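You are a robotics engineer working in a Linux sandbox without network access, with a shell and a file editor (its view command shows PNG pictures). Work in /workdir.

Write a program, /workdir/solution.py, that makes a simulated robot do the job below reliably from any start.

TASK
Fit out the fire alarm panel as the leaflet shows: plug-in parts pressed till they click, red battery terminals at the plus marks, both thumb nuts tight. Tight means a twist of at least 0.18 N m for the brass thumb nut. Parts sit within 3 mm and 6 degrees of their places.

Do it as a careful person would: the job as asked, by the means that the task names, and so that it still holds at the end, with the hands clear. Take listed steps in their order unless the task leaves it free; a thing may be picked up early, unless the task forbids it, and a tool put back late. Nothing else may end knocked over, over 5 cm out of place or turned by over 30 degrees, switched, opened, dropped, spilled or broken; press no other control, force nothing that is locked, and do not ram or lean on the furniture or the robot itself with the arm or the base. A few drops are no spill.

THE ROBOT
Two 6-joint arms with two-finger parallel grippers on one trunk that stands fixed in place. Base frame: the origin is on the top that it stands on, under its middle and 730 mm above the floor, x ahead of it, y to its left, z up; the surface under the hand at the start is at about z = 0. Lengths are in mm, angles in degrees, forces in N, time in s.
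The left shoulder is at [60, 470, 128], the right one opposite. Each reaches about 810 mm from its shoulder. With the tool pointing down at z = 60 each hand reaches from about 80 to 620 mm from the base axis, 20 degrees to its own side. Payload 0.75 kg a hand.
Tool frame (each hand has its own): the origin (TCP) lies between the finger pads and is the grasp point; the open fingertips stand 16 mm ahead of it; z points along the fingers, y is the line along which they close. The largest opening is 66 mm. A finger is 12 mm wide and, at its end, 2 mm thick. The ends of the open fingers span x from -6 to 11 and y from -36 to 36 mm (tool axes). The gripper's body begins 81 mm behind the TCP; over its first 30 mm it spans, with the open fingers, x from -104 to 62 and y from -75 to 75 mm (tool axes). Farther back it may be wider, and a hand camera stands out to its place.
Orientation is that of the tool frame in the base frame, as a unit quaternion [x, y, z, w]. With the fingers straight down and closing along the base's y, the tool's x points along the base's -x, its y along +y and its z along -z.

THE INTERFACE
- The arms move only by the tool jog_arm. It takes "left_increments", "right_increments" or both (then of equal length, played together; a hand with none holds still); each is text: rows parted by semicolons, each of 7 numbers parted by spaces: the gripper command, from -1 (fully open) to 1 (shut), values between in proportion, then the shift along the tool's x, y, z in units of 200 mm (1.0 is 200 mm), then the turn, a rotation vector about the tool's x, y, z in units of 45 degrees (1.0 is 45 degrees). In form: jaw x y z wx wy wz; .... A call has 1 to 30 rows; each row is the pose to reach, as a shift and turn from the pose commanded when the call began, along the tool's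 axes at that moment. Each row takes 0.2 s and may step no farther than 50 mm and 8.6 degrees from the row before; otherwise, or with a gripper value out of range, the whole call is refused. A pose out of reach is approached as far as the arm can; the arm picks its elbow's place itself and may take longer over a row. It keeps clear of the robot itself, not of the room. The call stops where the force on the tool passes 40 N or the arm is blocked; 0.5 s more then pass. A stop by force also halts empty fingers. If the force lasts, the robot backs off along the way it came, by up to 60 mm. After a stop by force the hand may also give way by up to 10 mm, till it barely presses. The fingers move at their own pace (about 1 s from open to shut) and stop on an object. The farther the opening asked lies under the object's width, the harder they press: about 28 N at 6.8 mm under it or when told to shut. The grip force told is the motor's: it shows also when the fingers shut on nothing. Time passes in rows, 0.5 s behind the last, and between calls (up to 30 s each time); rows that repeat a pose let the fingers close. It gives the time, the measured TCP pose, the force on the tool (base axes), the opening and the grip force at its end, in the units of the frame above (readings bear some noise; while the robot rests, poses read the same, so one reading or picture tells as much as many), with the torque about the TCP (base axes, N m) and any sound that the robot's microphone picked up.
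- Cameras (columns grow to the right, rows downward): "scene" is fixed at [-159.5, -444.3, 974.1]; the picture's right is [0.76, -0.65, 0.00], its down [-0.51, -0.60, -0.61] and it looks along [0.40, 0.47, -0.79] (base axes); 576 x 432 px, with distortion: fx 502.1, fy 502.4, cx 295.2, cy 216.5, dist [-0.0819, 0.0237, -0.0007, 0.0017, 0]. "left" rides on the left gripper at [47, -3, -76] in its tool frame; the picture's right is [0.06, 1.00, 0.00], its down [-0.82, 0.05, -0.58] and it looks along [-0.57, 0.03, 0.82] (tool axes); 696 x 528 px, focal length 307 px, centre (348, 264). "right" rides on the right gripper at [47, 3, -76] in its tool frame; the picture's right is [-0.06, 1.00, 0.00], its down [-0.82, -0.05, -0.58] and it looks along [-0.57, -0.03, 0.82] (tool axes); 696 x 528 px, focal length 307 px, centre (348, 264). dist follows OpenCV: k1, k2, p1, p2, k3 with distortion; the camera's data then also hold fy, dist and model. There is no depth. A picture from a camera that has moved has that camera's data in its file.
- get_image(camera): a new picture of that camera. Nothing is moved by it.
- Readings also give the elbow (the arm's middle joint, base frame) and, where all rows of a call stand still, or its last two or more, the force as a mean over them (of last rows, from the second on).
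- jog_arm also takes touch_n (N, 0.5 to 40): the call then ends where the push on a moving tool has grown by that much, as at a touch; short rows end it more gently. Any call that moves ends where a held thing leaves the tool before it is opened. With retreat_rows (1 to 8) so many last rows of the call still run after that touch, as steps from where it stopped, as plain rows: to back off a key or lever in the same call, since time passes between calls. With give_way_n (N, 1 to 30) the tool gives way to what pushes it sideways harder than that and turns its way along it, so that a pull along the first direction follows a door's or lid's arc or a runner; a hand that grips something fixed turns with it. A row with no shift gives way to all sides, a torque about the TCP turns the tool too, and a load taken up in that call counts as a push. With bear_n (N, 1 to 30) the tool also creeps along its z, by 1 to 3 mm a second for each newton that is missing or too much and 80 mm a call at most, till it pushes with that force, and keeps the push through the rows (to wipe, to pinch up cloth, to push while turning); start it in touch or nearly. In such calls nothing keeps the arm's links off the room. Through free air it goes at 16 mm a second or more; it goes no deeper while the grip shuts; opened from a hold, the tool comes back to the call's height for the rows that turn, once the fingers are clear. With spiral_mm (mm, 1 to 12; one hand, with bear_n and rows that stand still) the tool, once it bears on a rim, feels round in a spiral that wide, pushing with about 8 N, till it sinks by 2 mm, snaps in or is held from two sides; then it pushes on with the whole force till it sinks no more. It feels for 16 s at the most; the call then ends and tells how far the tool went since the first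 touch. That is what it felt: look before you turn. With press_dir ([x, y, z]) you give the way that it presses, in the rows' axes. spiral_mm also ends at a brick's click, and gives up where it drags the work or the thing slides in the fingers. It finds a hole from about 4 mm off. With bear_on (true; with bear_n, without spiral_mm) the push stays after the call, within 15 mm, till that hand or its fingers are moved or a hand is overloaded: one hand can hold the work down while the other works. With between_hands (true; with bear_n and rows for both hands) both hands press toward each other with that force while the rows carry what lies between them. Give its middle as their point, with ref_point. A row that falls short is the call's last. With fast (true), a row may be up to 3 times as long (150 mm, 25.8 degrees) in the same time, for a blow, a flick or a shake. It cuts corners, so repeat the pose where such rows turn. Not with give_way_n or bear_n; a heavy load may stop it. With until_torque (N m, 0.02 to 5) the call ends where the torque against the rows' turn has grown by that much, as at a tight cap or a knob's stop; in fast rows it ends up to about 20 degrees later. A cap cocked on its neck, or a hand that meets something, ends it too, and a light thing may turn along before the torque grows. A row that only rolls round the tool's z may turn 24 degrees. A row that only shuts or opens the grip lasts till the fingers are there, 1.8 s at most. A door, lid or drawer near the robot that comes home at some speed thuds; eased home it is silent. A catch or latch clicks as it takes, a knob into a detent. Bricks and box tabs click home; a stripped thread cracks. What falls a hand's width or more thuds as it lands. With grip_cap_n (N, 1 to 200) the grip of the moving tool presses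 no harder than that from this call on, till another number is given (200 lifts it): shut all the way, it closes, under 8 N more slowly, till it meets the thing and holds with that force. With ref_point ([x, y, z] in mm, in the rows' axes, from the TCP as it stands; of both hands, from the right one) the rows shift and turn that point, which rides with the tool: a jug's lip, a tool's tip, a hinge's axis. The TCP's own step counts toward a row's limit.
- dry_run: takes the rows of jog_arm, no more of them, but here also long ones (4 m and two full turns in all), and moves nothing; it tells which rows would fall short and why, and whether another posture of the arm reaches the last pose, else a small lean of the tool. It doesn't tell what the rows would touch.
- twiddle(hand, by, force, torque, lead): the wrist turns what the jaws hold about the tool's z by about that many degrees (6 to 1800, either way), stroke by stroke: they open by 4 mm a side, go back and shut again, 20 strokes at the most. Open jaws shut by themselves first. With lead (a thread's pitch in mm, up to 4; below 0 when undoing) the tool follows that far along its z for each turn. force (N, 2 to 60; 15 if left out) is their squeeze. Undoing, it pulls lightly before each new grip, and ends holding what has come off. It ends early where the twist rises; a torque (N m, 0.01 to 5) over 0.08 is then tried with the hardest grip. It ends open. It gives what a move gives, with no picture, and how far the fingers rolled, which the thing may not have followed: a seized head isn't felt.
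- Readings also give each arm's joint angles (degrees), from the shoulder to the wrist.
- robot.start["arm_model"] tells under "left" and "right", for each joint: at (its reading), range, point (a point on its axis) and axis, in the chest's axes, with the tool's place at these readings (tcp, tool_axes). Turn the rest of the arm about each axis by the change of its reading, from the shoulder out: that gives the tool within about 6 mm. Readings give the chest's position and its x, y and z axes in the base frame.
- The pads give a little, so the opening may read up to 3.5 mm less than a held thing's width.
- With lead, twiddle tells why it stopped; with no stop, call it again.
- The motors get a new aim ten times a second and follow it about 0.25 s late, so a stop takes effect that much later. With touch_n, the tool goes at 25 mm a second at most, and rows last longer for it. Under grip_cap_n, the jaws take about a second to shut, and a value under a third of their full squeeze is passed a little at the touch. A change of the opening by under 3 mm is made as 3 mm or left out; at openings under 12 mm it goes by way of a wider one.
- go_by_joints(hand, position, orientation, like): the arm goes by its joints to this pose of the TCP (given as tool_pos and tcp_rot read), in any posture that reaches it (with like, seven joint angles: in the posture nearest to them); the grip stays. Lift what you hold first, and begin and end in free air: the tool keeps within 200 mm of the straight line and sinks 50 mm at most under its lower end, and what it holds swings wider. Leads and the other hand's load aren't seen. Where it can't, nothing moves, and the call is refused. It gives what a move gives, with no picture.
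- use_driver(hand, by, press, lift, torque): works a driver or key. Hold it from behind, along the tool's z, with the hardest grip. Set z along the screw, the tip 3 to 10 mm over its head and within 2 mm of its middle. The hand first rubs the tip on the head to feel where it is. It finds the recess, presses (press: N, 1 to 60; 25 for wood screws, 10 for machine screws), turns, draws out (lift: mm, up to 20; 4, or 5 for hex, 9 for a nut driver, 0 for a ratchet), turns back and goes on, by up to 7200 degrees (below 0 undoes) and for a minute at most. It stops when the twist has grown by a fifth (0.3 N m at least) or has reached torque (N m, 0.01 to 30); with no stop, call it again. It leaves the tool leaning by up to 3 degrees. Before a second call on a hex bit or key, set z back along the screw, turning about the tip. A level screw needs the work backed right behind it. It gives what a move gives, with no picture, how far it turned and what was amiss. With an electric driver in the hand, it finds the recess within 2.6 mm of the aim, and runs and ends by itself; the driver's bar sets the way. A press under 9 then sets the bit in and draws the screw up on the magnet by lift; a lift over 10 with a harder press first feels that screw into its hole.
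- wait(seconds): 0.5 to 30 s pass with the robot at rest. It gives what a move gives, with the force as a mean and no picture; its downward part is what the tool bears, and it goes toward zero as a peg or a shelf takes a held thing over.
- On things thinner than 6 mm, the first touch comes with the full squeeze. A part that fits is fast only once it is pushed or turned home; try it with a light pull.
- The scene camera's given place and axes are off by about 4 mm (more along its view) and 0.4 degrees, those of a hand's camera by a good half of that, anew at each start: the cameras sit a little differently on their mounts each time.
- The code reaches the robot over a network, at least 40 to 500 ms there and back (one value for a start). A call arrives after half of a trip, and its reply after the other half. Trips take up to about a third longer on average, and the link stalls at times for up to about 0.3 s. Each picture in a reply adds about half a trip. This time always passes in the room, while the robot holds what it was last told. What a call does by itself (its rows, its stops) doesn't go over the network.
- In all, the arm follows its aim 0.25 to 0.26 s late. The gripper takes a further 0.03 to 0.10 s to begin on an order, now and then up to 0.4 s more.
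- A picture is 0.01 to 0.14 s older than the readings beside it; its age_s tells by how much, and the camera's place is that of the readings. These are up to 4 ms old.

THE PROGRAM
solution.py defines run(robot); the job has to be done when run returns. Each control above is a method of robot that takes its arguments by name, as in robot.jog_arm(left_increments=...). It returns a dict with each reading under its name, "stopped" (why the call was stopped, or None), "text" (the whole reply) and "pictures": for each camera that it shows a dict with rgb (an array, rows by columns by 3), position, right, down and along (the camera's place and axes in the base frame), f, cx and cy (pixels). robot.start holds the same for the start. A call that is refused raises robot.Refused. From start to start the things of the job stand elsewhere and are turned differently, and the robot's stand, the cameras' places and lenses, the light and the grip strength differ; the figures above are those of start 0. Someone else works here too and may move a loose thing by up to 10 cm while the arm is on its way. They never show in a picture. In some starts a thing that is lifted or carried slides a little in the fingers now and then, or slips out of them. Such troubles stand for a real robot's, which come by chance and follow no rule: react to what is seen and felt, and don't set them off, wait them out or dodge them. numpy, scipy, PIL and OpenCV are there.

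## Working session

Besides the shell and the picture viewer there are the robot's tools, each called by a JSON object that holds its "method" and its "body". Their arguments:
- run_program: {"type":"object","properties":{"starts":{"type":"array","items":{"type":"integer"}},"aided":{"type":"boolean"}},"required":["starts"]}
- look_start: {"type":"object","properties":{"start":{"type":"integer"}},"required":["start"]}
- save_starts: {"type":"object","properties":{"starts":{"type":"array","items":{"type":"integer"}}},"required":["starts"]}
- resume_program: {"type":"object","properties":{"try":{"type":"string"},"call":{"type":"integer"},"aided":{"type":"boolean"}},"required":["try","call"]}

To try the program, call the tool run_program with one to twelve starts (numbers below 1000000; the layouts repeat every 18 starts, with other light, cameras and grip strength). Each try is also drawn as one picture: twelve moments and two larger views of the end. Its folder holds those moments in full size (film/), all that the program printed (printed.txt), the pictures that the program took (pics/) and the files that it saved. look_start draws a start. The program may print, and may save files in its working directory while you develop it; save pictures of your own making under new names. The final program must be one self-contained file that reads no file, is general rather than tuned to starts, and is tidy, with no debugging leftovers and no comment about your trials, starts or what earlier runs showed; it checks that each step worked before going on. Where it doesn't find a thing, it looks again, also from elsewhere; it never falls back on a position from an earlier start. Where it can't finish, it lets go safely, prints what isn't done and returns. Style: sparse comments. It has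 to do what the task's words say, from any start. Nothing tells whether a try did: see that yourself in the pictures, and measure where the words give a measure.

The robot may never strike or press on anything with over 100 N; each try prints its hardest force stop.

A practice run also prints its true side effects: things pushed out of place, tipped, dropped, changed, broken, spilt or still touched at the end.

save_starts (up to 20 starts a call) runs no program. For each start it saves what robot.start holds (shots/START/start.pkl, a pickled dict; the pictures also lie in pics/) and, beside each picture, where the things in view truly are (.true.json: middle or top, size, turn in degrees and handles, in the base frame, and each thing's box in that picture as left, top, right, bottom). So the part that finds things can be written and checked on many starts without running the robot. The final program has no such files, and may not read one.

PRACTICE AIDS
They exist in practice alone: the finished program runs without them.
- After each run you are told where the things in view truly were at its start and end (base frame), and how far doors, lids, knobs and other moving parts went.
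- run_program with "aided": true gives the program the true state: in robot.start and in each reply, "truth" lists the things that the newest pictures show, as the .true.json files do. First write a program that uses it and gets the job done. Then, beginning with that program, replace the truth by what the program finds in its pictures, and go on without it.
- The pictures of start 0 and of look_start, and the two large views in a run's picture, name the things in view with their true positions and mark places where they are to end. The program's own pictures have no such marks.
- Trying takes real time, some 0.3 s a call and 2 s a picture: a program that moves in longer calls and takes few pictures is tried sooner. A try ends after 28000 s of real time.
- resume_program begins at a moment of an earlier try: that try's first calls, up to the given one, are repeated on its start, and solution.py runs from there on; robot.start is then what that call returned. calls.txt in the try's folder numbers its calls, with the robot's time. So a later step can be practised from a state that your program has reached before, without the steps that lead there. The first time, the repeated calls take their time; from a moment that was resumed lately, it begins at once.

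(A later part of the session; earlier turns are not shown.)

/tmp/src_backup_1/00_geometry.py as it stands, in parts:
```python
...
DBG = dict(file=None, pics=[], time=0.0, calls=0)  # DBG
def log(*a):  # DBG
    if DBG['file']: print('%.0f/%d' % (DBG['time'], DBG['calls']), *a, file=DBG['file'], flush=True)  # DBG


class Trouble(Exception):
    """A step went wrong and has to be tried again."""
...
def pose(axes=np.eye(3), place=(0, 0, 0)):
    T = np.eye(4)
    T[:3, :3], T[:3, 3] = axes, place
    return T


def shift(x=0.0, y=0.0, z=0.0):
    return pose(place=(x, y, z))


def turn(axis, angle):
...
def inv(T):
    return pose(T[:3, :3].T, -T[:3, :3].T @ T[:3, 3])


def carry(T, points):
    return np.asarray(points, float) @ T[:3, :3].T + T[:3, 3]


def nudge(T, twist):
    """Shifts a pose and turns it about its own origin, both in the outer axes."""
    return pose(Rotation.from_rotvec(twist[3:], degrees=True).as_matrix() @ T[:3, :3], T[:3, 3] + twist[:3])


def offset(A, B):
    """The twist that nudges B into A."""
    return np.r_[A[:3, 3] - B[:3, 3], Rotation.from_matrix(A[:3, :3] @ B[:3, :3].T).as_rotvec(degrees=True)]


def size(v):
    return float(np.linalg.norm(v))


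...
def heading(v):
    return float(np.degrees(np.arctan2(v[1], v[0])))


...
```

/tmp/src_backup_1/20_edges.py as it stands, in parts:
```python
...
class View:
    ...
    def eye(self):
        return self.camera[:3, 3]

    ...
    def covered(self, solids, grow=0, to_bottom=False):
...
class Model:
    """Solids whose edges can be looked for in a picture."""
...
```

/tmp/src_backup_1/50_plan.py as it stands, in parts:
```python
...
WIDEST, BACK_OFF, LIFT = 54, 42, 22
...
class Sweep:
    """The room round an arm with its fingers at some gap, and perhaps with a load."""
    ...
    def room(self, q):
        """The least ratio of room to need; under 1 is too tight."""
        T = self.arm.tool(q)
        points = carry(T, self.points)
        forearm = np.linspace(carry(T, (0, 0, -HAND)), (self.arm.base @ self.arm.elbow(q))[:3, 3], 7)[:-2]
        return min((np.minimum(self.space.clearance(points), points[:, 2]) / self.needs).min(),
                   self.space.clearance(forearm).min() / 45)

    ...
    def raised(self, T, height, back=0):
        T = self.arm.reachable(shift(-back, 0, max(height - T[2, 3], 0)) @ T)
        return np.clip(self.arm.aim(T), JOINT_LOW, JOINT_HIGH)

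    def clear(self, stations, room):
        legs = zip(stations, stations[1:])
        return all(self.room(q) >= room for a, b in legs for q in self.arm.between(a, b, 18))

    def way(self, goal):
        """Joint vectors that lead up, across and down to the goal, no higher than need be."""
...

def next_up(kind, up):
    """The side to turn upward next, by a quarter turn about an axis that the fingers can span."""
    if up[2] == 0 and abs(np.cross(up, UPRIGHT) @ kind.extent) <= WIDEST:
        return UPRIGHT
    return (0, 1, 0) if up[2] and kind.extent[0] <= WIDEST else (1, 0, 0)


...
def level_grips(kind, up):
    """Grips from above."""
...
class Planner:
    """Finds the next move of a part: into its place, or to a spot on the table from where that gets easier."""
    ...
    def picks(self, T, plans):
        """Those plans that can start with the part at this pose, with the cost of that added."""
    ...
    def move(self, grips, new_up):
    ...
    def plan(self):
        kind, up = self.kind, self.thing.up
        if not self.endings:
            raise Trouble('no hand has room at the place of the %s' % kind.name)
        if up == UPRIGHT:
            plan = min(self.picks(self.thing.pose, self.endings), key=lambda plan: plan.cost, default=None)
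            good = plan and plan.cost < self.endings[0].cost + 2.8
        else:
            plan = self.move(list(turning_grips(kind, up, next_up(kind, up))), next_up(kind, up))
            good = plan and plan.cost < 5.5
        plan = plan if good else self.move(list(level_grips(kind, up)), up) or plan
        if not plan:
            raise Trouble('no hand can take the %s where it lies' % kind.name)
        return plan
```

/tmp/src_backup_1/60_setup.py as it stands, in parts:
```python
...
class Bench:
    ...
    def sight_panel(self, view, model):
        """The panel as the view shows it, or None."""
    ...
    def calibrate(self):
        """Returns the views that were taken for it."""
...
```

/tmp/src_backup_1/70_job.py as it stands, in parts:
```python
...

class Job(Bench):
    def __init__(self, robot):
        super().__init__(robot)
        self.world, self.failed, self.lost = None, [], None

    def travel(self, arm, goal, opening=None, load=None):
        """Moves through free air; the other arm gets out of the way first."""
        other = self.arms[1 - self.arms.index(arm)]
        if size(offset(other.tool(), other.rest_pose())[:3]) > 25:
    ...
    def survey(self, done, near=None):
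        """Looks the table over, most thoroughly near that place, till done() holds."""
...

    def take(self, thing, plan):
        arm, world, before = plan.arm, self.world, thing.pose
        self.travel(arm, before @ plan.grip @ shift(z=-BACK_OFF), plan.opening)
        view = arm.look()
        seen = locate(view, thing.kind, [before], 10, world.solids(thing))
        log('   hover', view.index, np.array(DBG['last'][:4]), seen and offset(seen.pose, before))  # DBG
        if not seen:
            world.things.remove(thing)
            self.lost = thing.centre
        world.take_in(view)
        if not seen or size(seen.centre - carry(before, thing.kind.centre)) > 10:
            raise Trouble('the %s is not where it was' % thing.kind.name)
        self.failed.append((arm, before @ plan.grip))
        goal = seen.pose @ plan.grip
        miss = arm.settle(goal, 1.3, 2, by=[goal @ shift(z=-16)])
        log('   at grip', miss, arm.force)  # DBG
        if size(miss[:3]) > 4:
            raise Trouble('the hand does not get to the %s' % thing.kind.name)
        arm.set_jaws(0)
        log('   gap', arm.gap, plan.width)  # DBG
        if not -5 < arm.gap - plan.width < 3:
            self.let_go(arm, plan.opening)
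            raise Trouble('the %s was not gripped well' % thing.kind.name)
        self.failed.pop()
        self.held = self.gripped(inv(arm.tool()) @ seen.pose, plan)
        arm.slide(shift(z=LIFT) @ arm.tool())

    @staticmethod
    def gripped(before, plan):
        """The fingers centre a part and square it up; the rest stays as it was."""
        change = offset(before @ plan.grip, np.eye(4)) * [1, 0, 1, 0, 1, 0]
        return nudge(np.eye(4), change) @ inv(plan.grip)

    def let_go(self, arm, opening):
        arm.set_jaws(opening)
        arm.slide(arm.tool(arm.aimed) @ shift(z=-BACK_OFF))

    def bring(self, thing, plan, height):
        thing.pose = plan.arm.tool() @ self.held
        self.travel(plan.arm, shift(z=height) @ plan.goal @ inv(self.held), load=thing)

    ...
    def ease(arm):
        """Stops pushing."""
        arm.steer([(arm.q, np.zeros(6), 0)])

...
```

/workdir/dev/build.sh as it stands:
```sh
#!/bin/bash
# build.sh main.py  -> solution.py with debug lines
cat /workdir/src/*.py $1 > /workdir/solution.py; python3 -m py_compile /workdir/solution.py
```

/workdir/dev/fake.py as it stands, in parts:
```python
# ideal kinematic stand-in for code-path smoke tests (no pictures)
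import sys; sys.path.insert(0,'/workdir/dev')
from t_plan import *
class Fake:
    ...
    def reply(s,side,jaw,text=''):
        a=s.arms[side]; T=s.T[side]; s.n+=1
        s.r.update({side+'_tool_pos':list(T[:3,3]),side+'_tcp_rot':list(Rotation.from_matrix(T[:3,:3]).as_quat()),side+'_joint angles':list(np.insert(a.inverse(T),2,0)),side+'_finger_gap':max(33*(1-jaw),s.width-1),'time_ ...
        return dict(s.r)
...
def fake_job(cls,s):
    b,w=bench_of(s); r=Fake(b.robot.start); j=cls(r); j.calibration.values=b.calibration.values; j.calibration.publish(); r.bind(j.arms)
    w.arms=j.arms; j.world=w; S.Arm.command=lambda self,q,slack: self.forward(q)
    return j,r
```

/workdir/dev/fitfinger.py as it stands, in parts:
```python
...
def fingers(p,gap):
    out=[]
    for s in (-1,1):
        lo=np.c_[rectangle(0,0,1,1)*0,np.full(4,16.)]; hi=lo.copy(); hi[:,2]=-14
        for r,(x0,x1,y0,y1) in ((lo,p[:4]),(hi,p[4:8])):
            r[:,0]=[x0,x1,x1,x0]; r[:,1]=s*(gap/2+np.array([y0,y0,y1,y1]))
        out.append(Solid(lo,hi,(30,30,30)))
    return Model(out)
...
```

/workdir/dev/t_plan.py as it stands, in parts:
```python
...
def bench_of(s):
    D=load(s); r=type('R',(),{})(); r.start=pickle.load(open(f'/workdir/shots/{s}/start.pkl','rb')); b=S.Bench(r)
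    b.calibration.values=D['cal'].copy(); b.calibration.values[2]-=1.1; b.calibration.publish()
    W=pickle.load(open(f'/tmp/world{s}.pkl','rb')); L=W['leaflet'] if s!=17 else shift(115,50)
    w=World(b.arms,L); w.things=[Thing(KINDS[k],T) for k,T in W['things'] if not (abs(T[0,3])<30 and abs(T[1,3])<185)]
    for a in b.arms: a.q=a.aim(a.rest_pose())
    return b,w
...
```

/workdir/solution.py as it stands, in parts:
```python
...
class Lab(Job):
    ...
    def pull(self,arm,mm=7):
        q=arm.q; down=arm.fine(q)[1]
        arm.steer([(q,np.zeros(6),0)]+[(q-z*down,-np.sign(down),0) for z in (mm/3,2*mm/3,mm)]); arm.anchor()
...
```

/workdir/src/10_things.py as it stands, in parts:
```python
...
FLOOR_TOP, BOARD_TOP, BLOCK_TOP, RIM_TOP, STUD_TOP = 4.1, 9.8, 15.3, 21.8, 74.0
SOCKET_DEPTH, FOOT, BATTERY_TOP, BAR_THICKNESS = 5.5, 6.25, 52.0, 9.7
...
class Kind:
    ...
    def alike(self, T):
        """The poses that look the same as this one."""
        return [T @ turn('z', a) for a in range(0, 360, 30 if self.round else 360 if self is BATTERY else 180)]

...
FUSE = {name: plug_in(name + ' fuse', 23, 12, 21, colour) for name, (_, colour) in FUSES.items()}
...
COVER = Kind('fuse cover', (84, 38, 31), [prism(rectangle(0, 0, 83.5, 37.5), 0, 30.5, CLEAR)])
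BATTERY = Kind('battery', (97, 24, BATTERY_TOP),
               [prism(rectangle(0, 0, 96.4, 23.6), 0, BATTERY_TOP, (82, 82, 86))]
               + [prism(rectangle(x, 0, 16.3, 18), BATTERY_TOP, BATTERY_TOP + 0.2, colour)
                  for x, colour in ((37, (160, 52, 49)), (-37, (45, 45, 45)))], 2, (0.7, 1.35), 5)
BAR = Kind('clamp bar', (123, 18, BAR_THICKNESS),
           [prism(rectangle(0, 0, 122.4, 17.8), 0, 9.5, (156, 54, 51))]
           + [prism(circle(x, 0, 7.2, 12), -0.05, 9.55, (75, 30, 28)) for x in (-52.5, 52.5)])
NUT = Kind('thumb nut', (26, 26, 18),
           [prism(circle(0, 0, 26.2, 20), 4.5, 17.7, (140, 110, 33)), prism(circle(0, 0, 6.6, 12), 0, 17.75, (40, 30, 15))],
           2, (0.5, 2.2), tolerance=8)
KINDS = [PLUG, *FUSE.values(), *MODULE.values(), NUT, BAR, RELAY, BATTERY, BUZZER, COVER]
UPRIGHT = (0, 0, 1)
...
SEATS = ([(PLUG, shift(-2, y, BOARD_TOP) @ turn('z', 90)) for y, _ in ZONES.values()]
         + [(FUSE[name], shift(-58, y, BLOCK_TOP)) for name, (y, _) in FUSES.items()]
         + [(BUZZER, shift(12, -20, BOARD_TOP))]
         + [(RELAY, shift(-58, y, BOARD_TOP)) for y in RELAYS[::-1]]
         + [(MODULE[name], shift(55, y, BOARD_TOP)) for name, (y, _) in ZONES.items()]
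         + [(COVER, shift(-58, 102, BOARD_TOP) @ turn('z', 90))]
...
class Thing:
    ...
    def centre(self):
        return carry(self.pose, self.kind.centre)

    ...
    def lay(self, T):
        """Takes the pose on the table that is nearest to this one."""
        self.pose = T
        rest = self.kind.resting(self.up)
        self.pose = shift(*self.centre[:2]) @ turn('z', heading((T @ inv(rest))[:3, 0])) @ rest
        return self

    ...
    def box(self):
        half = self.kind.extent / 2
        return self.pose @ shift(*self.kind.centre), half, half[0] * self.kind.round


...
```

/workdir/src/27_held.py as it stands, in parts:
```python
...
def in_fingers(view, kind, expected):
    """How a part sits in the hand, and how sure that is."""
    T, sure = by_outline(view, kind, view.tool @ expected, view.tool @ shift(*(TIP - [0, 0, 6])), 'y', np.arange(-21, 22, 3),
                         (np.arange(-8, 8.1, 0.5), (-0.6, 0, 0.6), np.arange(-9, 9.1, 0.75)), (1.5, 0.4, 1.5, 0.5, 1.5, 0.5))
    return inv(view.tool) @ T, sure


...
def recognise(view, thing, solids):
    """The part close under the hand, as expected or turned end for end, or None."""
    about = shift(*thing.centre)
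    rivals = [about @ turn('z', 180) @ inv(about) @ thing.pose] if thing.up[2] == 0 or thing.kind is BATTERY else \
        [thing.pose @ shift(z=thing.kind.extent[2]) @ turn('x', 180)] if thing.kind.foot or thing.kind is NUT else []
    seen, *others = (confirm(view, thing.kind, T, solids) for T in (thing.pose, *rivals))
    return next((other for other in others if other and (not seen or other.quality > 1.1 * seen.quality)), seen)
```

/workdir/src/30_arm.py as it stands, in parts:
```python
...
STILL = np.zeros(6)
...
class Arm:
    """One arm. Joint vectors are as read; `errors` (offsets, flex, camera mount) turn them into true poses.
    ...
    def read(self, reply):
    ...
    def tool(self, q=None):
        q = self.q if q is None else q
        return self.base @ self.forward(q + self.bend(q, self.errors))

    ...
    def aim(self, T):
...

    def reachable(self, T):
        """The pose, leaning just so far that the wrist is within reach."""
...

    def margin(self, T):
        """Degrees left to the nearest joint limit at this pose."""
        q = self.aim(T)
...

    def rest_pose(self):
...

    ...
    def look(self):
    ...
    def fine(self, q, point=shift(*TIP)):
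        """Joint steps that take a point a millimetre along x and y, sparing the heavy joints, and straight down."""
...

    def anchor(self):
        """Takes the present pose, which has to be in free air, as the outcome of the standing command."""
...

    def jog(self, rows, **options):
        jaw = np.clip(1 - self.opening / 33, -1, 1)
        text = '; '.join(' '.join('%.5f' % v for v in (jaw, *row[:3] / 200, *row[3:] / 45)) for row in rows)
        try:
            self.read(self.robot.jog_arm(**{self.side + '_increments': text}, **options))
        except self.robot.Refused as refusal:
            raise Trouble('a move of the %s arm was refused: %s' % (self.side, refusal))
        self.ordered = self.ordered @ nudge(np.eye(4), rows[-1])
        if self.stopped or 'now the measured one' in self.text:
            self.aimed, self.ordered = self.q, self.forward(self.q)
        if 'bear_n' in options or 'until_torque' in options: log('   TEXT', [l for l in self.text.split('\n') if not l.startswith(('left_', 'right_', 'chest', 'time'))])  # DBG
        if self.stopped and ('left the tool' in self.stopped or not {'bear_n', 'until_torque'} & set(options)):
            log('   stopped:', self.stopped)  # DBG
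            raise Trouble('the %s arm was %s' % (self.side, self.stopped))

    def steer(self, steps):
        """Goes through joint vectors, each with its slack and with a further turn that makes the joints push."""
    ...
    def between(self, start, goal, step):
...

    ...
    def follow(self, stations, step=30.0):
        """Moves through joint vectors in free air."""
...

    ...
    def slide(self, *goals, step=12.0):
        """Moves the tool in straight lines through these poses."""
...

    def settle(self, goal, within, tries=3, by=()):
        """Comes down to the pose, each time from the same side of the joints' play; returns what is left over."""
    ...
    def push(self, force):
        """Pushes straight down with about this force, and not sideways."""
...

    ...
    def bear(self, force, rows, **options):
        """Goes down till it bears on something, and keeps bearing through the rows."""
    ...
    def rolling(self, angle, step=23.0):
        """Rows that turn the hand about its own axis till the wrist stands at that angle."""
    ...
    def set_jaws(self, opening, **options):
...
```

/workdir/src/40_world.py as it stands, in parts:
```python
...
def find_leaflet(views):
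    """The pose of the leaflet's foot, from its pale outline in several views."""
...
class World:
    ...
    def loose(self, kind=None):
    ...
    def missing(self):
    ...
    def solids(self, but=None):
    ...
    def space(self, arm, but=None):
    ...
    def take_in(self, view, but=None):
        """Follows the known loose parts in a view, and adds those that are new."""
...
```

```bash
cd /workdir; python3 - <<'EOF'
def sub(f,a,b,n=1):
    s=open(f).read(); assert s.count(a)>=1,(f,a); open(f,'w').write(s.replace(a,b) if n==0 else s.replace(a,b,n))
f='src/70_job.py'
s=open(f).read()
a=s.index("    def take(self")
head=s[:a].replace("""class Job(Bench):""","""# How far above its place a part meets what guides it, if that is no socket.
GUIDES = {BATTERY: BLOCK_TOP - FLOOR_TOP, BAR: STUD_TOP - FLOOR_TOP - BATTERY_TOP,
          NUT: STUD_TOP - FLOOR_TOP - BATTERY_TOP - BAR_THICKNESS}
FULL_GRIP, LIGHT_GRIP, ROLL, TIGHT = 200, 12, 163, 0.27


class Job(Bench):""").replace("self.world, self.failed, self.lost = None, [], None","self.world, self.failed, self.lost, self.held = None, [], None, None")
body='''    def take(self, thing, plan):
        arm, world, before = plan.arm, self.world, thing.pose
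        self.failed.append((arm, before @ plan.grip))
        self.travel(arm, before @ plan.grip @ shift(z=-BACK_OFF), plan.opening)
        view = arm.look()
        seen = recognise(view, thing, world.solids(thing))
        log('   hover', view.index, seen and '%.2f' % seen.quality, seen and offset(seen.pose, before))  # DBG
        moved = not seen or size(seen.centre - thing.centre) > 7 or size(offset(seen.pose, before)[3:]) > 45
        if seen:
            thing.lay(seen.pose)
        else:
            world.things.remove(thing)
            self.lost = thing.centre
        world.take_in(view, thing)
        if moved:
            raise Trouble('the %s is not where it was' % thing.kind.name)
        goal = seen.pose @ plan.grip
        if Sweep(arm, world.space(arm, thing), plan.opening).room(arm.aim(goal)) < 0.3:
            raise Trouble('there is no room for the fingers at the %s' % thing.kind.name)
        miss = arm.settle(goal, 1.5, 2, by=[goal @ shift(z=-16)])
        log('   at grip', miss, arm.force)  # DBG
        if size(miss[:3] * [1, 1, 0.6]) > 4:
            raise Trouble('the hand does not get to the %s' % thing.kind.name)
        arm.set_jaws(0, grip_cap_n=FULL_GRIP)
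        log('   gap', arm.gap, plan.width)  # DBG
        if not -5 < arm.gap - plan.width < 3:
            arm.set_jaws(plan.opening)
            raise Trouble('the %s was not gripped well' % thing.kind.name)
        self.failed.pop()
        self.held = self.gripped(inv(arm.tool()) @ seen.pose, plan)
        arm.slide(shift(z=LIFT) @ arm.tool())

    @staticmethod
    def gripped(before, plan):
        """The fingers centre a part and square it up; the rest stays as it was."""
        change = offset(before @ plan.grip, np.eye(4)) * [1, 0, 1, 0, 1, 0]
        return nudge(np.eye(4), change) @ inv(plan.grip)

    @staticmethod
    def let_go(arm, opening):
        arm.set_jaws(opening)
        arm.slide(arm.tool(arm.aimed) @ shift(z=-BACK_OFF))

    def bring(self, thing, plan, height):
        thing.pose = plan.arm.tool() @ self.held
        self.travel(plan.arm, shift(z=height) @ plan.goal @ inv(self.held), load=thing)

    def see_grip(self, view, thing, plan):
        """Measures how the part sits between the fingers."""
        if view.gap < plan.width - 5:
            raise Trouble('the %s has left the fingers' % thing.kind.name)
        held, sure = in_fingers(view, thing.kind, self.held)
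        log('   in hand', view.index, '%.2f' % sure, offset(held, self.held), '%.2f' % DBG['held'][0])  # DBG
        DBG['pics'][view.index].update(held=(KINDS.index(thing.kind), held), guess=self.held)  # DBG
        if sure > (0.3 if thing.kind is COVER else 0.45):
            self.held = held

    def put_down(self, thing, plan):
        arm = plan.arm
        self.bring(thing, plan, LIFT)
        self.see_grip(arm.look(), thing, plan)
        miss = arm.settle(shift(z=4) @ plan.goal @ inv(self.held), 2.5, 2)
        down, depth = arm.fine(arm.aimed)[1], np.clip(4.8 - miss[2], 1, 9)
        arm.steer([(arm.aimed + z * down, arm.slack, 0) for z in np.linspace(0, depth, int(depth / 1.6) + 2)[1:]])
        log('   put', offset(arm.tool() @ self.held, plan.goal), arm.force)  # DBG
        arm.ease()
        thing.lay(plan.goal)
        self.let_go(arm, plan.opening)

    def line_up(self, thing, plan):
        """Where the place is for this arm, by a picture that shows the held part over it."""
        view = plan.arm.look()
        self.see_grip(view, thing, plan)
        view.free &= ~view.covered(Thing(thing.kind, view.tool @ self.held).solids(), 4)
        model = Model(self.world.panel + [s for other in self.world.things if other.fitted for s in other.solids()])
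        fit = self.sight_panel(view, model)
        return fit.pose @ plan.goal if fit else plan.goal

    def misfit(self, arm, seat):
        return offset(arm.tool() @ self.held, seat)

    def enter(self, arm, kind, seat):
        """Sets the part into its guide; where it catches on the rim, the hand feels for the way in."""
        guide = GUIDES.get(kind, SOCKET_DEPTH)
        arm.settle(shift(z=guide + 3) @ seat @ inv(self.held), 0.8, 2)
        log('   above', self.misfit(arm, seat), arm.force)  # DBG
        arm.bear(5, [STILL] * int(5 + guide / 2))
        log('   bears', self.misfit(arm, seat), arm.force, 'SNAP' * arm.clicked)  # DBG
        if self.misfit(arm, seat)[2] > guide - 3.2 and not arm.clicked:
            arm.bear(5, [STILL] * 3, spiral_mm=2)
            log('   SPIRAL', self.misfit(arm, seat), arm.force, 'SNAP' * arm.clicked)  # DBG
        return arm.clicked or kind is NUT or self.misfit(arm, seat)[2] < guide - 1.8

    def press_home(self, arm, seat):
        for force in (11, 15, 19, 23, 27, 30, 33):
            heard = arm.clicked
            arm.push(max(force, 15 * heard))
            log('   press', force, self.misfit(arm, seat), arm.force, 'SNAP' * arm.clicked)  # DBG
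            if heard:
                break
        return arm.clicked

    def set_home(self, thing, plan, seat):
        """For a part that only stands in its place."""
        arm = plan.arm
        for force in (7, 9):
            arm.push(force)
            log('   press', force, self.misfit(arm, seat), arm.force, 'SNAP' * arm.clicked)  # DBG
        arm.ease()
        miss = self.misfit(arm, self.line_up(thing, plan))
        log('   SET', thing.kind.name, miss, self.misfit(arm, seat))  # DBG
        return miss[2] < 3.5 and size(miss[3:]) < 4

    def start_thread(self, arm, seat):
        """Turns the nut back, so that it does not cross the thread, then on, and tries it with a light pull."""
        arm.bear(3, arm.rolling(-ROLL))
        log('   back', self.misfit(arm, seat)[:3], arm.force, arm.twist, arm.roll)  # DBG
        arm.bear(5, arm.rolling(ROLL, 15), until_torque=0.15)
        log('   on', self.misfit(arm, seat)[:3], arm.force, arm.twist, arm.roll)  # DBG
        arm.ease()
        height = arm.tool()[2, 3]
        for _ in range(3):
            arm.push(-8)
            log('   pull', self.misfit(arm, seat)[:3], arm.force)  # DBG
        return arm.tool()[2, 3] - height < 3.5

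    @staticmethod
    def regrip(plan, q, roll, squeeze):
        arm = plan.arm
        arm.set_jaws(plan.width + 14)
        arm.jog(arm.rolling(roll))
        arm.anchor()
        goal = arm.tool(np.r_[q[:5], arm.sign * roll])
        miss = offset(goal, arm.tool())
        if size(miss[:3] * [1, 1, 0.6]) > 1.5:
            miss = arm.settle(goal, 1.3)
        arm.set_jaws(0, grip_cap_n=squeeze)
        log('   regrip', miss, offset(goal, arm.tool())[:3], arm.gap, arm.force)  # DBG
        if abs(arm.gap - plan.width + 1) > 3:
            raise Trouble('the fingers have missed the nut')

    def screw_down(self, plan, seat):
        """Runs the nut down with a light grip, then tightens it with a firm one till the torque is felt twice."""
        arm, felt = plan.arm, 0
        arm.ease()
        q = arm.aim(shift(*self.misfit(arm, seat)[:2] / 2, 2.5) @ seat @ plan.grip)
        for _ in range(16):
            try:
                self.regrip(plan, q, -ROLL if felt == 0 else -60, FULL_GRIP if felt else LIGHT_GRIP)
                start = arm.roll
                arm.jog(arm.rolling(55, 4) if felt else arm.rolling(ROLL), until_torque=TIGHT if felt else 0.1)
                log('   STROKE', felt, '%.0f' % (arm.roll - start), arm.twist, arm.force, arm.stopped)  # DBG
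                felt = felt + 1 if arm.stopped and 'torque' in arm.stopped else 0
                if felt > 2 and arm.roll - start < 30:
                    return
                if arm.stopped:
                    arm.ease()
            except Trouble as trouble:
                log('TROUBLE', trouble)  # DBG
                self.let_go(arm, plan.width + 14)
        raise Trouble('the thumb nut does not get tight')

    def install(self, thing, plan):
        arm, kind = plan.arm, thing.kind
        high = 13 + (BLOCK_TOP + FUSE['brown'].extent[2] - BOARD_TOP if kind is COVER else GUIDES.get(kind, SOCKET_DEPTH))
        self.bring(thing, plan, high)
        arm.clicked = False
        for _ in range(4):
            seat = self.line_up(thing, plan)
            goal = seat @ inv(self.held)
            if arm.margin(goal) < -4 or size(offset(arm.reachable(goal), goal)) > 2.5 \\
                    or Sweep(arm, self.world.space(arm, thing), plan.width).room(arm.aim(goal)) < 0.4:
                raise Trouble('the %s sits badly in the fingers' % kind.name)
            if self.enter(arm, kind, seat) and (self.press_home(arm, seat) if kind.foot else self.start_thread(arm, seat)
                                                if kind is NUT else self.set_home(thing, plan, seat)):
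                break
            log('   AGAIN', kind.name)  # DBG
            arm.ease()
            arm.slide(shift(z=high - self.misfit(arm, seat)[2]) @ arm.tool())
            arm.follow([arm.aim(arm.reachable(shift(z=high) @ goal))])
        else:
            raise Trouble('the %s does not go into its place' % kind.name)
        thing.pose, thing.fitted = plan.goal, True
        if kind is NUT:
            self.screw_down(plan, seat)
        arm.ease()
        self.let_go(arm, plan.width + (6 if kind.foot else 9))

    def recover(self, thing, plan, before):
        """Frees the hand after a mishap; a part that it still holds goes back to where it was."""
        arm = plan.arm
        for _ in range(4):
            try:
                if arm.opening == 0 and arm.gap > plan.width - 5 and not thing.fitted:
                    arm.ease()
                    arm.slide(shift(z=LIFT) @ arm.tool())
                    return self.put_down(thing, plan._replace(goal=before))
                if arm.opening == 0 and not thing.fitted:
                    self.world.things = [other for other in self.world.things if other is not thing]
                    self.lost = arm.tool()[:3, 3] * [1, 1, 0]
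                    log('LOST', thing.kind.name, arm.tool()[:3, 3], arm.force)  # DBG
                elif arm.opening == 0:
                    arm.set_jaws(plan.width + 6)
                if arm.tool()[2, 3] < STUD_TOP + 40:
                    arm.slide(arm.tool() @ shift(z=-BACK_OFF))
                arm.opening = plan.opening
                return None
            except Trouble as trouble:
                log('TROUBLE in recover', trouble)  # DBG
        raise Trouble('the %s hand does not get free' % arm.side)

    def choose(self, kind, seat):
        """The next part to move and the plan for it: one of this kind, or else a neighbour that is in its way."""
        world = self.world
        things = sorted(world.loose(kind), key=lambda thing: size(thing.centre - seat[:3, 3]) - 500 * (thing.up == UPRIGHT))
        for thing in things:
            plan = Planner(world, thing, kind.alike(seat), self.failed).plan()
            if plan:
                return thing, plan
        raise Trouble('no hand can take the %s where it lies' % kind.name)

    def fit(self, kind, seat):
        for _ in range(12):
            if not self.world.loose(kind) or self.lost is not None:
                self.survey(lambda: kind not in self.world.missing(), self.lost)
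                self.lost = None
            if not self.world.loose(kind):
                raise Trouble('the %s was not found' % kind.name)
            thing, plan = self.choose(kind, seat)
            before = thing.pose
            log('PLAN', kind.name, plan.arm.side, 'cost %.1f' % plan.cost, plan.width, plan.opening, thing.centre, thing.up, '->', plan.goal[:3, 3], plan.final, plan.arm.aim(thing.pose @ plan.grip).round(), plan.arm.aim(plan.goal @ plan.grip).round())  # DBG
            try:
                self.take(thing, plan)
                if plan.final:
                    return self.install(thing, plan)
                self.put_down(thing, plan)
            except Trouble as trouble:
                log('TROUBLE', trouble)  # DBG
                self.recover(thing, plan, before)
                if thing.fitted and kind is NUT:
                    raise
                if thing.fitted:
                    return None
        raise Trouble('the %s could not be fitted' % kind.name)

    def begin(self):
        views = self.calibrate()
        self.unread, self.blanks = views, {view.arm: copy.copy(view) for view in views}
        self.world = World(self.arms, find_leaflet(views))
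        self.survey(lambda: not self.world.missing())
        self.unread = []

    def stand_clear(self):
        for arm in self.arms if self.world else ():
            if size(offset(arm.tool(), arm.rest_pose())[:3]) > 25:
                self.travel(arm, arm.rest_pose(), 66)
'''
open(f,'w').write(head+body)
sub('src/50_plan.py','''        plan = plan if good else self.move(list(level_grips(kind, up)), up) or plan
        if not plan:
            raise Trouble('no hand can take the %s where it lies' % kind.name)
        return plan
''','''        return plan if good else self.move(list(level_grips(kind, up)), up) or plan
''')
EOF
cat > dev/main_lab.py <<'EOF'


class Lab(Job):
    probe=False
    def set_home(self,thing,plan,seat):
        if thing.kind is COVER and self.probe:
            for f in (8,14,20,26):
                plan.arm.push(f); log('   COVERPRESS',f,self.misfit(plan.arm,seat),plan.arm.force,'SNAP'*plan.arm.clicked)
        return super().set_home(thing,plan,seat)
    def screw_down(self,plan,seat):
        arm=plan.arm; arm.ease(); q=arm.aim(shift(*self.misfit(arm, seat)[:2] / 2, 2.5) @ seat @ plan.grip)
        h=self.held; s2=self.line_up(Thing(NUT,seat),plan); log('   NUTSEEN',self.misfit(arm,s2)); self.held=h
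        super().screw_down(plan,seat)
        arm.ease(); self.regrip(plan,q,0,FULL_GRIP); self.held=inv(arm.tool())@seat; s2=self.line_up(Thing(NUT,seat),plan); log('   NUTSEEN',self.misfit(arm,s2))
        if self.probe and seat[1,3]<-100:
            r0=arm.roll
            for k in range(14):
                arm.jog([np.r_[STILL[:5],2+k//3]]*1+[np.r_[STILL[:5],2+k//3]]*2); log('   CURVE','%.1f'%(arm.roll-r0),'%.3f'%arm.twist,arm.gap,arm.force)
            arm.jog([np.r_[STILL[:5],10*k] for k in range(1,7)]); log('   CURVE','%.1f'%(arm.roll-r0),'%.3f'%arm.twist,arm.gap,arm.force)
            arm.jog([np.r_[STILL[:5],-3]]*2); log('   CURVE','%.1f'%(arm.roll-r0),'%.3f'%arm.twist,arm.gap,arm.force)
            arm.slack=np.zeros(6)

def run(robot):
    DBG['file']=open('log.txt','w')
    try:
        import traceback
        job=Lab(robot); tag=int(abs(robot.start['left_tool_pos'][0])*10)
        k=int(np.argmin(np.abs(np.array(TAGS)-tag))); which=LABS.get(k,TAIL); job.probe=k%2==0
        job.begin()
        for kind,seat in [SEATS[i] for i in which]:
            if DBG['time']>(800 if which[0]>=14 else 650): break
            try: job.fit(kind,seat)
            except Trouble as t:
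                log('GAVE UP',t)
                if any(a.opening==0 and a.gap>5 for a in job.arms): break
        job.stand_clear()
    except Exception: log(traceback.format_exc())
    finally:
        DBG.pop('file').close(); DBG['file']=None; DBG.pop('last',None); pickle.dump(DBG,open('dbg.pkl','wb'))
TAGS=[3749,2760,3038,3472,3435,3328,3633,2925,2712,3515,3139,3478,3762,4054,3594,3135,3302,3114]
TAIL=list(range(14,20))
LABS={1:[0,1,4,5,10],3:[7,8,10,11,12],6:[4,5,6,14],7:[12,13,3,6,7]}
EOF
dev/build.sh dev/main_lab.py
cat > dev/t_smoke.py <<'EOF'
import sys; sys.path.insert(0,'/workdir/dev')
from fake import *
s=int(sys.argv[1]); j,r=fake_job(S.Lab if hasattr(S,'Lab') else S.Job,s); j.probe=True
S.DBG['file']=sys.stdout if 'v' in sys.argv else None
class V: index=0; gap=66
S.Arm.look=lambda self: V()
S.recognise=lambda view,thing,solids: Thing(thing.kind,thing.pose)
S.World.take_in=lambda *a: None
S.Job.see_grip=lambda *a: None
S.Job.line_up=lambda self,thing,plan: plan.goal
tk=S.Job.take
def take(self,thing,plan): r.width=plan.width; tk(self,thing,plan)
S.Job.take=take
jg=r.jog_arm
def jog(left_increments=None,right_increments=None,**k):
    side='left' if left_increments else 'right'; t=left_increments or right_increments
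    rows=np.array([x.split() for x in t.split(';')],float); assert len(rows)<=30,len(rows)
    if np.abs(rows[:,1:6]).max()==0 and rows[:,6].any():
        assert np.abs(np.diff(np.r_[0,rows[:,6]*45])).max()<24
        r.T[side]=r.T[side]@turn('z',rows[-1,6]*45 if k.get('until_torque',0)<.2 else 5); r.t+=.2*len(rows)+.8; o=r.reply(side,rows[-1,0]); o['stopped']='torque' if 'until_torque' in k and 'bear_n' not in k else None; return o
    if 'bear_n' in k: r.T[side]=r.T[side]@shift(z=8 if len(rows)<10 else 14 if len(rows)<12 else 20)
    o=jg(left_increments,right_increments)
    if 'bear_n' not in k and len(rows)<8 and 0: pass
    o['text']='snap' if len(rows)<9 else ''; return o
r.jog_arm=jog
S.Job.start_thread=(lambda f: lambda self,a,s: f(self,a,s) or True)(S.Job.start_thread)
for kind,seat in [SEATS[i] for i in (0,7,14,15,17,18,19)]:
    j.fit(kind,seat); print(kind.name,r.t,r.n)
j.stand_clear()
EOF
python3 dev/t_smoke.py 9 2>&1 | tail -20
```

```text
terminal plug 53.60000000000001 22
buzzer 138.99999999999994 58
Traceback (most recent call last):
  File "/workdir/dev/t_smoke.py", line 28, in <module>
    j.fit(kind,seat); print(kind.name,r.t,r.n)
    ~~~~~^^^^^^^^^^^
  File "/workdir/solution.py", line 1820, in fit
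    raise Trouble('the %s could not be fitted' % kind.name)
solution.Trouble: the fuse cover could not be fitted
```

```bash
cd /workdir; python3 dev/t_smoke.py 9 v 2>&1 | grep -A22 -m1 "PLAN fuse cover" | cut -c1-200
```

```text
139/62 PLAN fuse cover right cost 5.7 38.0 52.0 [   2.72 -377.89   15.5 ] (0, 0, 1) -> [-320. -111.    0.] False [ 16.   9. 120.  -0.  50. -23.] [ 89.  12. 115.  -0.  52.  49.]
139/62    way 90 0
145/63    hover 0 1.00 [0. 0. 0. 0. 0. 0.]
147/64       settle [-0.  0.  0.  0.  0. -0.]
147/64    at grip [-0.  0.  0.  0.  0. -0.] [-0.41  0.69  1.  ]
148/65    gap 37.0 38.0
149/66 TROUBLE there is no clear way for the right arm
151/68    way 0 0
155/70       settle [-0. -0.  0. -0.  0. -0.]
156/71    put [-0.01 -0.   -0.79  0.04 -0.12 -0.  ] [-0.41  0.69  1.  ]
160/74 PLAN fuse cover right cost 5.7 38.0 52.0 [   2.72 -377.89   15.5 ] (0, 0, 1) -> [-320. -111.    0.] False [ 16.   9. 120.  -0.  50. -23.] [ 89.  12. 115.  -0.  52.  49.]
160/74    way 0 0
161/75    hover 0 1.00 [0. 0. 0. 0. 0. 0.]
163/76       settle [-0. -0. -0. -0.  0. -0.]
163/76    at grip [-0. -0. -0. -0.  0. -0.] [-0.41  0.69  1.  ]
164/77    gap 37.0 38.0
165/78 TROUBLE there is no clear way for the right arm
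168/80    way 0 0
171/82       settle [-0. -0.  0.  0.  0. -0.]
172/83    put [-0.01 -0.   -0.79  0.04 -0.12 -0.  ] [-0.41  0.69  1.  ]
176/86 PLAN fuse cover right cost 5.7 38.0 52.0 [   2.72 -377.89   15.5 ] (0, 0, 1) -> [-320. -111.    0.] False [ 16.   9. 120.  -0.  50. -23.] [ 89.  12. 115.  -0.  52.  49.]
176/86    way 0 0
177/87    hover 0 1.00 [0. 0. 0. 0. 0. 0.]
```

```bash
cd /workdir; grep "PLAN fuse cover" runs/012_start9/log.txt | head -2 | cut -c1-200; cat > /tmp/t.py <<'EOF'
import sys; sys.path.insert(0,'/workdir/dev')
from fake import *
b,w=bench_of(9); t=w.loose(COVER)[0]; kind,seat=SEATS[14]
print([(x.kind.name,x.centre.round()) for x in w.things if size(x.centre-t.centre)<150], heading(t.pose[:3,0]))
P=Planner(w,t,kind.alike(seat)); print([(round(e.cost,2),e.arm.side,e.arm.aim(e.goal@e.grip).round()) for e in P.endings][:6])
print([(round(p.cost,2),p.arm.side) for p in P.picks(t.pose,P.endings)])
p=P.plan(); a=p.arm; a.q=a.aim(shift(z=LIFT)@t.pose@p.grip); sw=Sweep(a,w.space(a,t),p.width,Thing(kind,inv(p.grip)).box(),5)
goal=shift(z=LIFT)@p.goal@p.grip; print(sw.room(a.q),sw.room(a.aim(goal)), carry(a.base,[0,0,0]),carry(a.base,a.shoulder))
for h in (70,90,110,135,160,200,250):
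    A,B=sw.raised(a.tool(),h),sw.raised(goal,h); print(h,np.array([sw.room(q) for q in a.between(A,B,40)]))
EOF
python3 /tmp/t.py
```

```text
134/43 PLAN fuse cover right cost 5.6 38.0 52.0 [   4.34 -377.59   15.5 ] (0, 0, 1) -> [-320. -111.    0.] False [ 16.   9. 119.  -0.  50. -23.] [  90.   12.  115.   -0.   51. -131.]
151/49 PLAN fuse cover right cost 5.6 38.0 52.0 [   4.89 -377.56   15.5 ] (0, 0, 1) -> [-320. -111.    0.] False [ 16.  10. 119.  -0.  50. -24.] [  90.   12.  115.   -0.   51. -131.]
[('battery', array([ -85., -284.,   26.])), ('fuse cover', array([   3., -378.,   16.]))] 38.9357690873479
[(np.float64(0.08), 'left', array([ 53.,  27.,  89.,   1.,  66., -42.])), (np.float64(0.08), 'left', array([ 53.,  27.,  89.,   1.,  66., -42.])), (np.float64(0.27), 'left', array([ 52.,  27.,  90.,   1.,  65., 137.])), (np.float64(0.27), 'left', array([ 52.,  27.,  90.,   1.,  65., 137.])), (np.float64(0.52), 'left', array([ 55.,  33.,  80.,  -5.,  77., -38.])), (np.float64(0.52), 'left', array([ 55.,  33.,  80.,  -5.,  77., -38.]))]
[]
2.749978262201474 0.9838456956466244 [-388.82   -2.72   -0.07] [-322.37 -471.86  127.93]
70 [3.57 0.51 0.   0.   0.   2.49 2.49 3.67 3.35 2.96 3.09 0.98]
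90 [3.77 1.31 1.21 1.22 1.22 3.01 4.44 4.44 4.44 4.44 3.09 0.98]
110 [4.44 3.75 3.72 3.72 3.72 4.44 4.44 4.44 4.44 4.44 3.09 0.98]
135 [4.44 4.44 4.44 4.44 4.44 4.44 4.44 4.44 4.44 4.44 3.09 0.98]
160 [4.44 4.44 4.44 4.44 4.44 4.44 4.44 4.44 4.44 4.44 3.09 0.98]
200 [4.44 4.44 4.44 4.44 4.44 4.44 4.44 4.44 4.44 4.44 3.09 0.98]
250 [4.44 4.44 4.44 4.44 4.44 4.44 4.44 4.44 4.44 4.44 3.09 0.98]
```

```bash
cd /workdir; python3 - <<'EOF'
f='src/50_plan.py'
s=open(f).read()
a=s.index("    def clear(self, stations"); b=s.index("def next_up")
s=s[:a]+'''    def tightest(self, stations, ends, enough):
        """The least room along a way, against what can be asked so near its ends; gives up below `enough`."""
        least = 1.0
        for q in (q for a, b in zip(stations, stations[1:]) for q in self.arm.between(a, b, 18)):
            asked = min(1, *(room + size(self.arm.tool(q)[:2, 3] - place) / 100 for place, room in ends))
            least = min(least, (max(self.room(q), 0) + 0.05) / (asked + 0.05))
            if least <= enough:
                break
        return least

    def way(self, goal):
        """Joint vectors that lead up, across and down to the goal, no higher than need be."""
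        arm, start, end = self.arm, self.arm.tool(), self.raised(goal, 0)
        ends = [(arm.tool(q)[:2, 3], 0.85 * max(self.room(q), 0)) for q in (arm.q, end)]
        options = itertools.product((0, 70, 90, 110, 135, 160, 200, 250, 310), (0, 70, -70, 140))
        best, across = 0.5, None
        for height, back in sorted(options, key=lambda option: option[0] + abs(option[1])):
            a, b = self.raised(start, height), self.raised(goal, height)
            stations = [a, self.raised(arm.tool((a + b) / 2), height, back), b] if back else [a, b]
            room = self.tightest([arm.q, *stations, end], ends, best + 0.03)
            if room > best + 0.03 or room == 1:
                best, across = room, stations
                DBG['way'] = (height, back, round(room, 2))  # DBG
            if best == 1:
                break
        if not across:
            raise Trouble('there is no clear way for the %s arm' % arm.side)
        log('   way', *DBG['way'])  # DBG
        path = arm.between(arm.q, across[0], 18) + [q for a, b in zip(across, across[1:]) for q in arm.between(a, b, 29)]
        return path + across[-1:] + arm.between(across[-1], end, 14)


'''+s[b:]
s=s.replace("room = self.tightest([arm.q, *stations, end], ends, best + 0.03)\n            if room > best + 0.03 or room == 1:","room = self.tightest([arm.q, *stations, end], ends, best)\n            if room > best:")
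open(f,'w').write(s)
EOF
dev/build.sh dev/main_lab.py; python3 dev/t_smoke.py 9 v > /tmp/o.txt 2>&1; tail -40 /tmp/o.txt | cut -c1-170; grep -c . /tmp/o.txt; grep " way" /tmp/o.txt | awk '{print $3,$4,$5}' | sort | uniq -c
```

```text
1338/708    COVERPRESS 26 [-28.69  22.82 -61.32   5.95   6.05   0.09] [-0.6  -0.31 -0.4 ] SNAP
1339/709    press 7 [-32.21  24.55 -67.19   6.45   6.63   0.06] [-0.6  -0.31 -0.4 ] SNAP
1341/710    press 9 [-36.27  27.   -74.48   7.08   7.32   0.04] [-0.6  -0.31 -0.4 ] SNAP
1342/711    SET fuse cover [-37.68  26.34 -74.84   7.06   7.44  -0.02] [-37.68  26.34 -74.84   7.06   7.44  -0.02]
1342/711    AGAIN fuse cover
1349/715       settle [0. 0. 0. 0. 0. 0.]
1349/715    above [-0.  -0.   8.5 -0.  -0.  -0. ] [-0.6  -0.31 -0.4 ]
1351/716    TEXT ['snap']
1351/716    bears [-0.27  1.45  0.63 -0.    0.01 -0.03] [-0.6  -0.31 -0.4 ] SNAP
1352/717    COVERPRESS 8 [-4.53  3.41 -7.52  0.75  0.88 -0.06] [-0.6  -0.31 -0.4 ] SNAP
1354/718    COVERPRESS 14 [-10.77   7.59 -21.02   2.05   2.24  -0.06] [-0.6  -0.31 -0.4 ] SNAP
1356/719    COVERPRESS 20 [-18.88  14.07 -39.23   3.82   4.    -0.01] [-0.6  -0.31 -0.4 ] SNAP
1359/720    COVERPRESS 26 [-28.7   22.82 -61.32   5.95   6.05   0.09] [-0.6  -0.31 -0.4 ] SNAP
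1360/721    press 7 [-32.21  24.55 -67.19   6.45   6.63   0.06] [-0.6  -0.31 -0.4 ] SNAP
1362/722    press 9 [-36.27  27.   -74.48   7.08   7.32   0.04] [-0.6  -0.31 -0.4 ] SNAP
1363/723    SET fuse cover [-37.69  26.34 -74.84   7.06   7.44  -0.03] [-37.69  26.34 -74.84   7.06   7.44  -0.03]
1363/723    AGAIN fuse cover
1370/727       settle [ 0.  0. -0. -0.  0.  0.]
1370/727    above [-0.  -0.   8.5 -0.  -0.  -0. ] [-0.6  -0.31 -0.4 ]
1372/728    TEXT ['snap']
1372/728    bears [-0.27  1.45  0.63 -0.    0.01 -0.03] [-0.6  -0.31 -0.4 ] SNAP
1373/729    COVERPRESS 8 [-4.53  3.41 -7.52  0.75  0.88 -0.06] [-0.6  -0.31 -0.4 ] SNAP
1375/730    COVERPRESS 14 [-10.77   7.59 -21.02   2.05   2.24  -0.06] [-0.6  -0.31 -0.4 ] SNAP
1377/731    COVERPRESS 20 [-18.88  14.07 -39.23   3.82   4.    -0.01] [-0.6  -0.31 -0.4 ] SNAP
1380/732    COVERPRESS 26 [-28.7   22.82 -61.32   5.95   6.05   0.09] [-0.6  -0.31 -0.4 ] SNAP
1381/733    press 7 [-32.21  24.55 -67.19   6.45   6.63   0.06] [-0.6  -0.31 -0.4 ] SNAP
1383/734    press 9 [-36.27  27.   -74.48   7.08   7.32   0.04] [-0.6  -0.31 -0.4 ] SNAP
1384/735    SET fuse cover [-37.69  26.34 -74.84   7.06   7.44  -0.02] [-37.69  26.34 -74.84   7.06   7.44  -0.02]
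1384/735    AGAIN fuse cover
1389/738 TROUBLE the fuse cover does not go into its place
1391/740    way 0 0 1.0
1399/742       settle [ 0. -0. -0.  0. -0. -0.]
1401/743    put [ 0.    0.04 -0.8   0.11 -0.01  0.  ] [-0.6  -0.31 -0.4 ]
Traceback (most recent call last):
  File "/workdir/dev/t_smoke.py", line 28, in <module>
    j.fit(kind,seat); print(kind.name,r.t,r.n)
    ~~~~~^^^^^^^^^^^
  File "/workdir/solution.py", line 1833, in fit
    raise Trouble('the %s could not be fitted' % kind.name)
solution.Trouble: the fuse cover could not be fitted
720
     41 0 0 1.0
      1 110 0 1.0
      2 70 0 1.0
      3 90 0 1.0
```

```bash
cd /workdir; python3 - <<'EOF'
s=open('dev/t_smoke.py').read()
s=s.replace("for kind,seat in [SEATS","""ph=S.Arm.push
def push(self,f):
    T=r.T[self.side]; ph(self,f); r.T[self.side]=T; self.read(r.reply(self.side,1,'snap')); self.ordered=T
S.Arm.push=push
for kind,seat in [SEATS""")
open('dev/t_smoke.py','w').write(s)
EOF
python3 dev/t_smoke.py 9 v > /tmp/o.txt 2>&1; tail -42 /tmp/o.txt | cut -c1-150; grep TROUBLE /tmp/o.txt | head
```

```text
346/193    way 0 0 1.0
351/195       settle [ 0. -0. -0. -0. -0.  0.]
351/195    above [-0.  -0.  11.2 -0.   0.  -0. ] [-0.41  0.69  1.  ]
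354/196    TEXT ['']
354/196    bears [ 0.2   0.1   3.2  -0.   -0.   -0.01] [-0.41  0.69  1.  ] SNAP
356/197    TEXT ['']
356/197    back [0.2 0.1 3.2] [-0.41  0.69  1.  ] -0.029427525172457752 -163.00021672868428
362/198    TEXT ['']
362/198    on [0.2 0.1 3.2] [-0.41  0.69  1.  ] -0.029427525172457763 163.00003327131571
364/202    pull [0.2 0.1 3.2] [-0.41  0.69  1.  ]
366/204    pull [0.2 0.1 3.2] [-0.41  0.69  1.  ]
367/206    pull [0.2 0.1 3.2] [-0.41  0.69  1.  ]
368/208    NUTSEEN [   0.2     0.1     3.2     0.     -0.   -148.89]
375/213    regrip [-0.1  -0.05 -0.7   0.    0.    0.  ] [-0.1  -0.05 -0.7 ] 25.0 [-0.41  0.69  1.  ]
379/214    TEXT ['']
379/214    STROKE 0 326 -0.029427525172457763 [-0.41  0.69  1.  ] torque
385/219    regrip [-0.1  -0.05 -0.7   0.    0.    0.  ] [-0.1  -0.05 -0.7 ] 25.0 [-0.41  0.69  1.  ]
391/220    TEXT ['']
391/220    STROKE 1 5 -0.02942752517245776 [-0.41  0.69  1.  ] torque
395/225    regrip [-0.1  -0.05 -0.7   0.    0.    0.  ] [-0.1  -0.05 -0.7 ] 25.0 [-0.41  0.69  1.  ]
402/226    TEXT ['']
402/226    STROKE 2 5 -0.029427525172457756 [-0.41  0.69  1.  ] torque
406/231    regrip [-0.1  -0.05 -0.7   0.    0.    0.  ] [-0.1  -0.05 -0.7 ] 25.0 [-0.41  0.69  1.  ]
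406/231    NUTSEEN [ 0.  0.  0. -0.  0. -0.]
408/232    CURVE 2.0 -0.029 25.0 [-0.41  0.69  1.  ]
409/233    CURVE 4.0 -0.029 25.0 [-0.41  0.69  1.  ]
411/234    CURVE 6.0 -0.029 25.0 [-0.41  0.69  1.  ]
412/235    CURVE 9.0 -0.029 25.0 [-0.41  0.69  1.  ]
413/236    CURVE 12.0 -0.029 25.0 [-0.41  0.69  1.  ]
415/237    CURVE 15.0 -0.029 25.0 [-0.41  0.69  1.  ]
416/238    CURVE 19.0 -0.029 25.0 [-0.41  0.69  1.  ]
418/239    CURVE 23.0 -0.029 25.0 [-0.41  0.69  1.  ]
419/240    CURVE 27.0 -0.029 25.0 [-0.41  0.69  1.  ]
420/241    CURVE 32.0 -0.029 25.0 [-0.41  0.69  1.  ]
422/242    CURVE 37.0 -0.029 25.0 [-0.41  0.69  1.  ]
423/243    CURVE 42.0 -0.029 25.0 [-0.41  0.69  1.  ]
425/244    CURVE 48.0 -0.029 25.0 [-0.41  0.69  1.  ]
426/245    CURVE 54.0 -0.029 25.0 [-0.41  0.69  1.  ]
428/246    CURVE 114.0 -0.029 25.0 [-0.41  0.69  1.  ]
429/247    CURVE 111.0 -0.029 25.0 [-0.41  0.69  1.  ]
thumb nut 432.7999999999997 247
433/251    way 0 0 1.0
```

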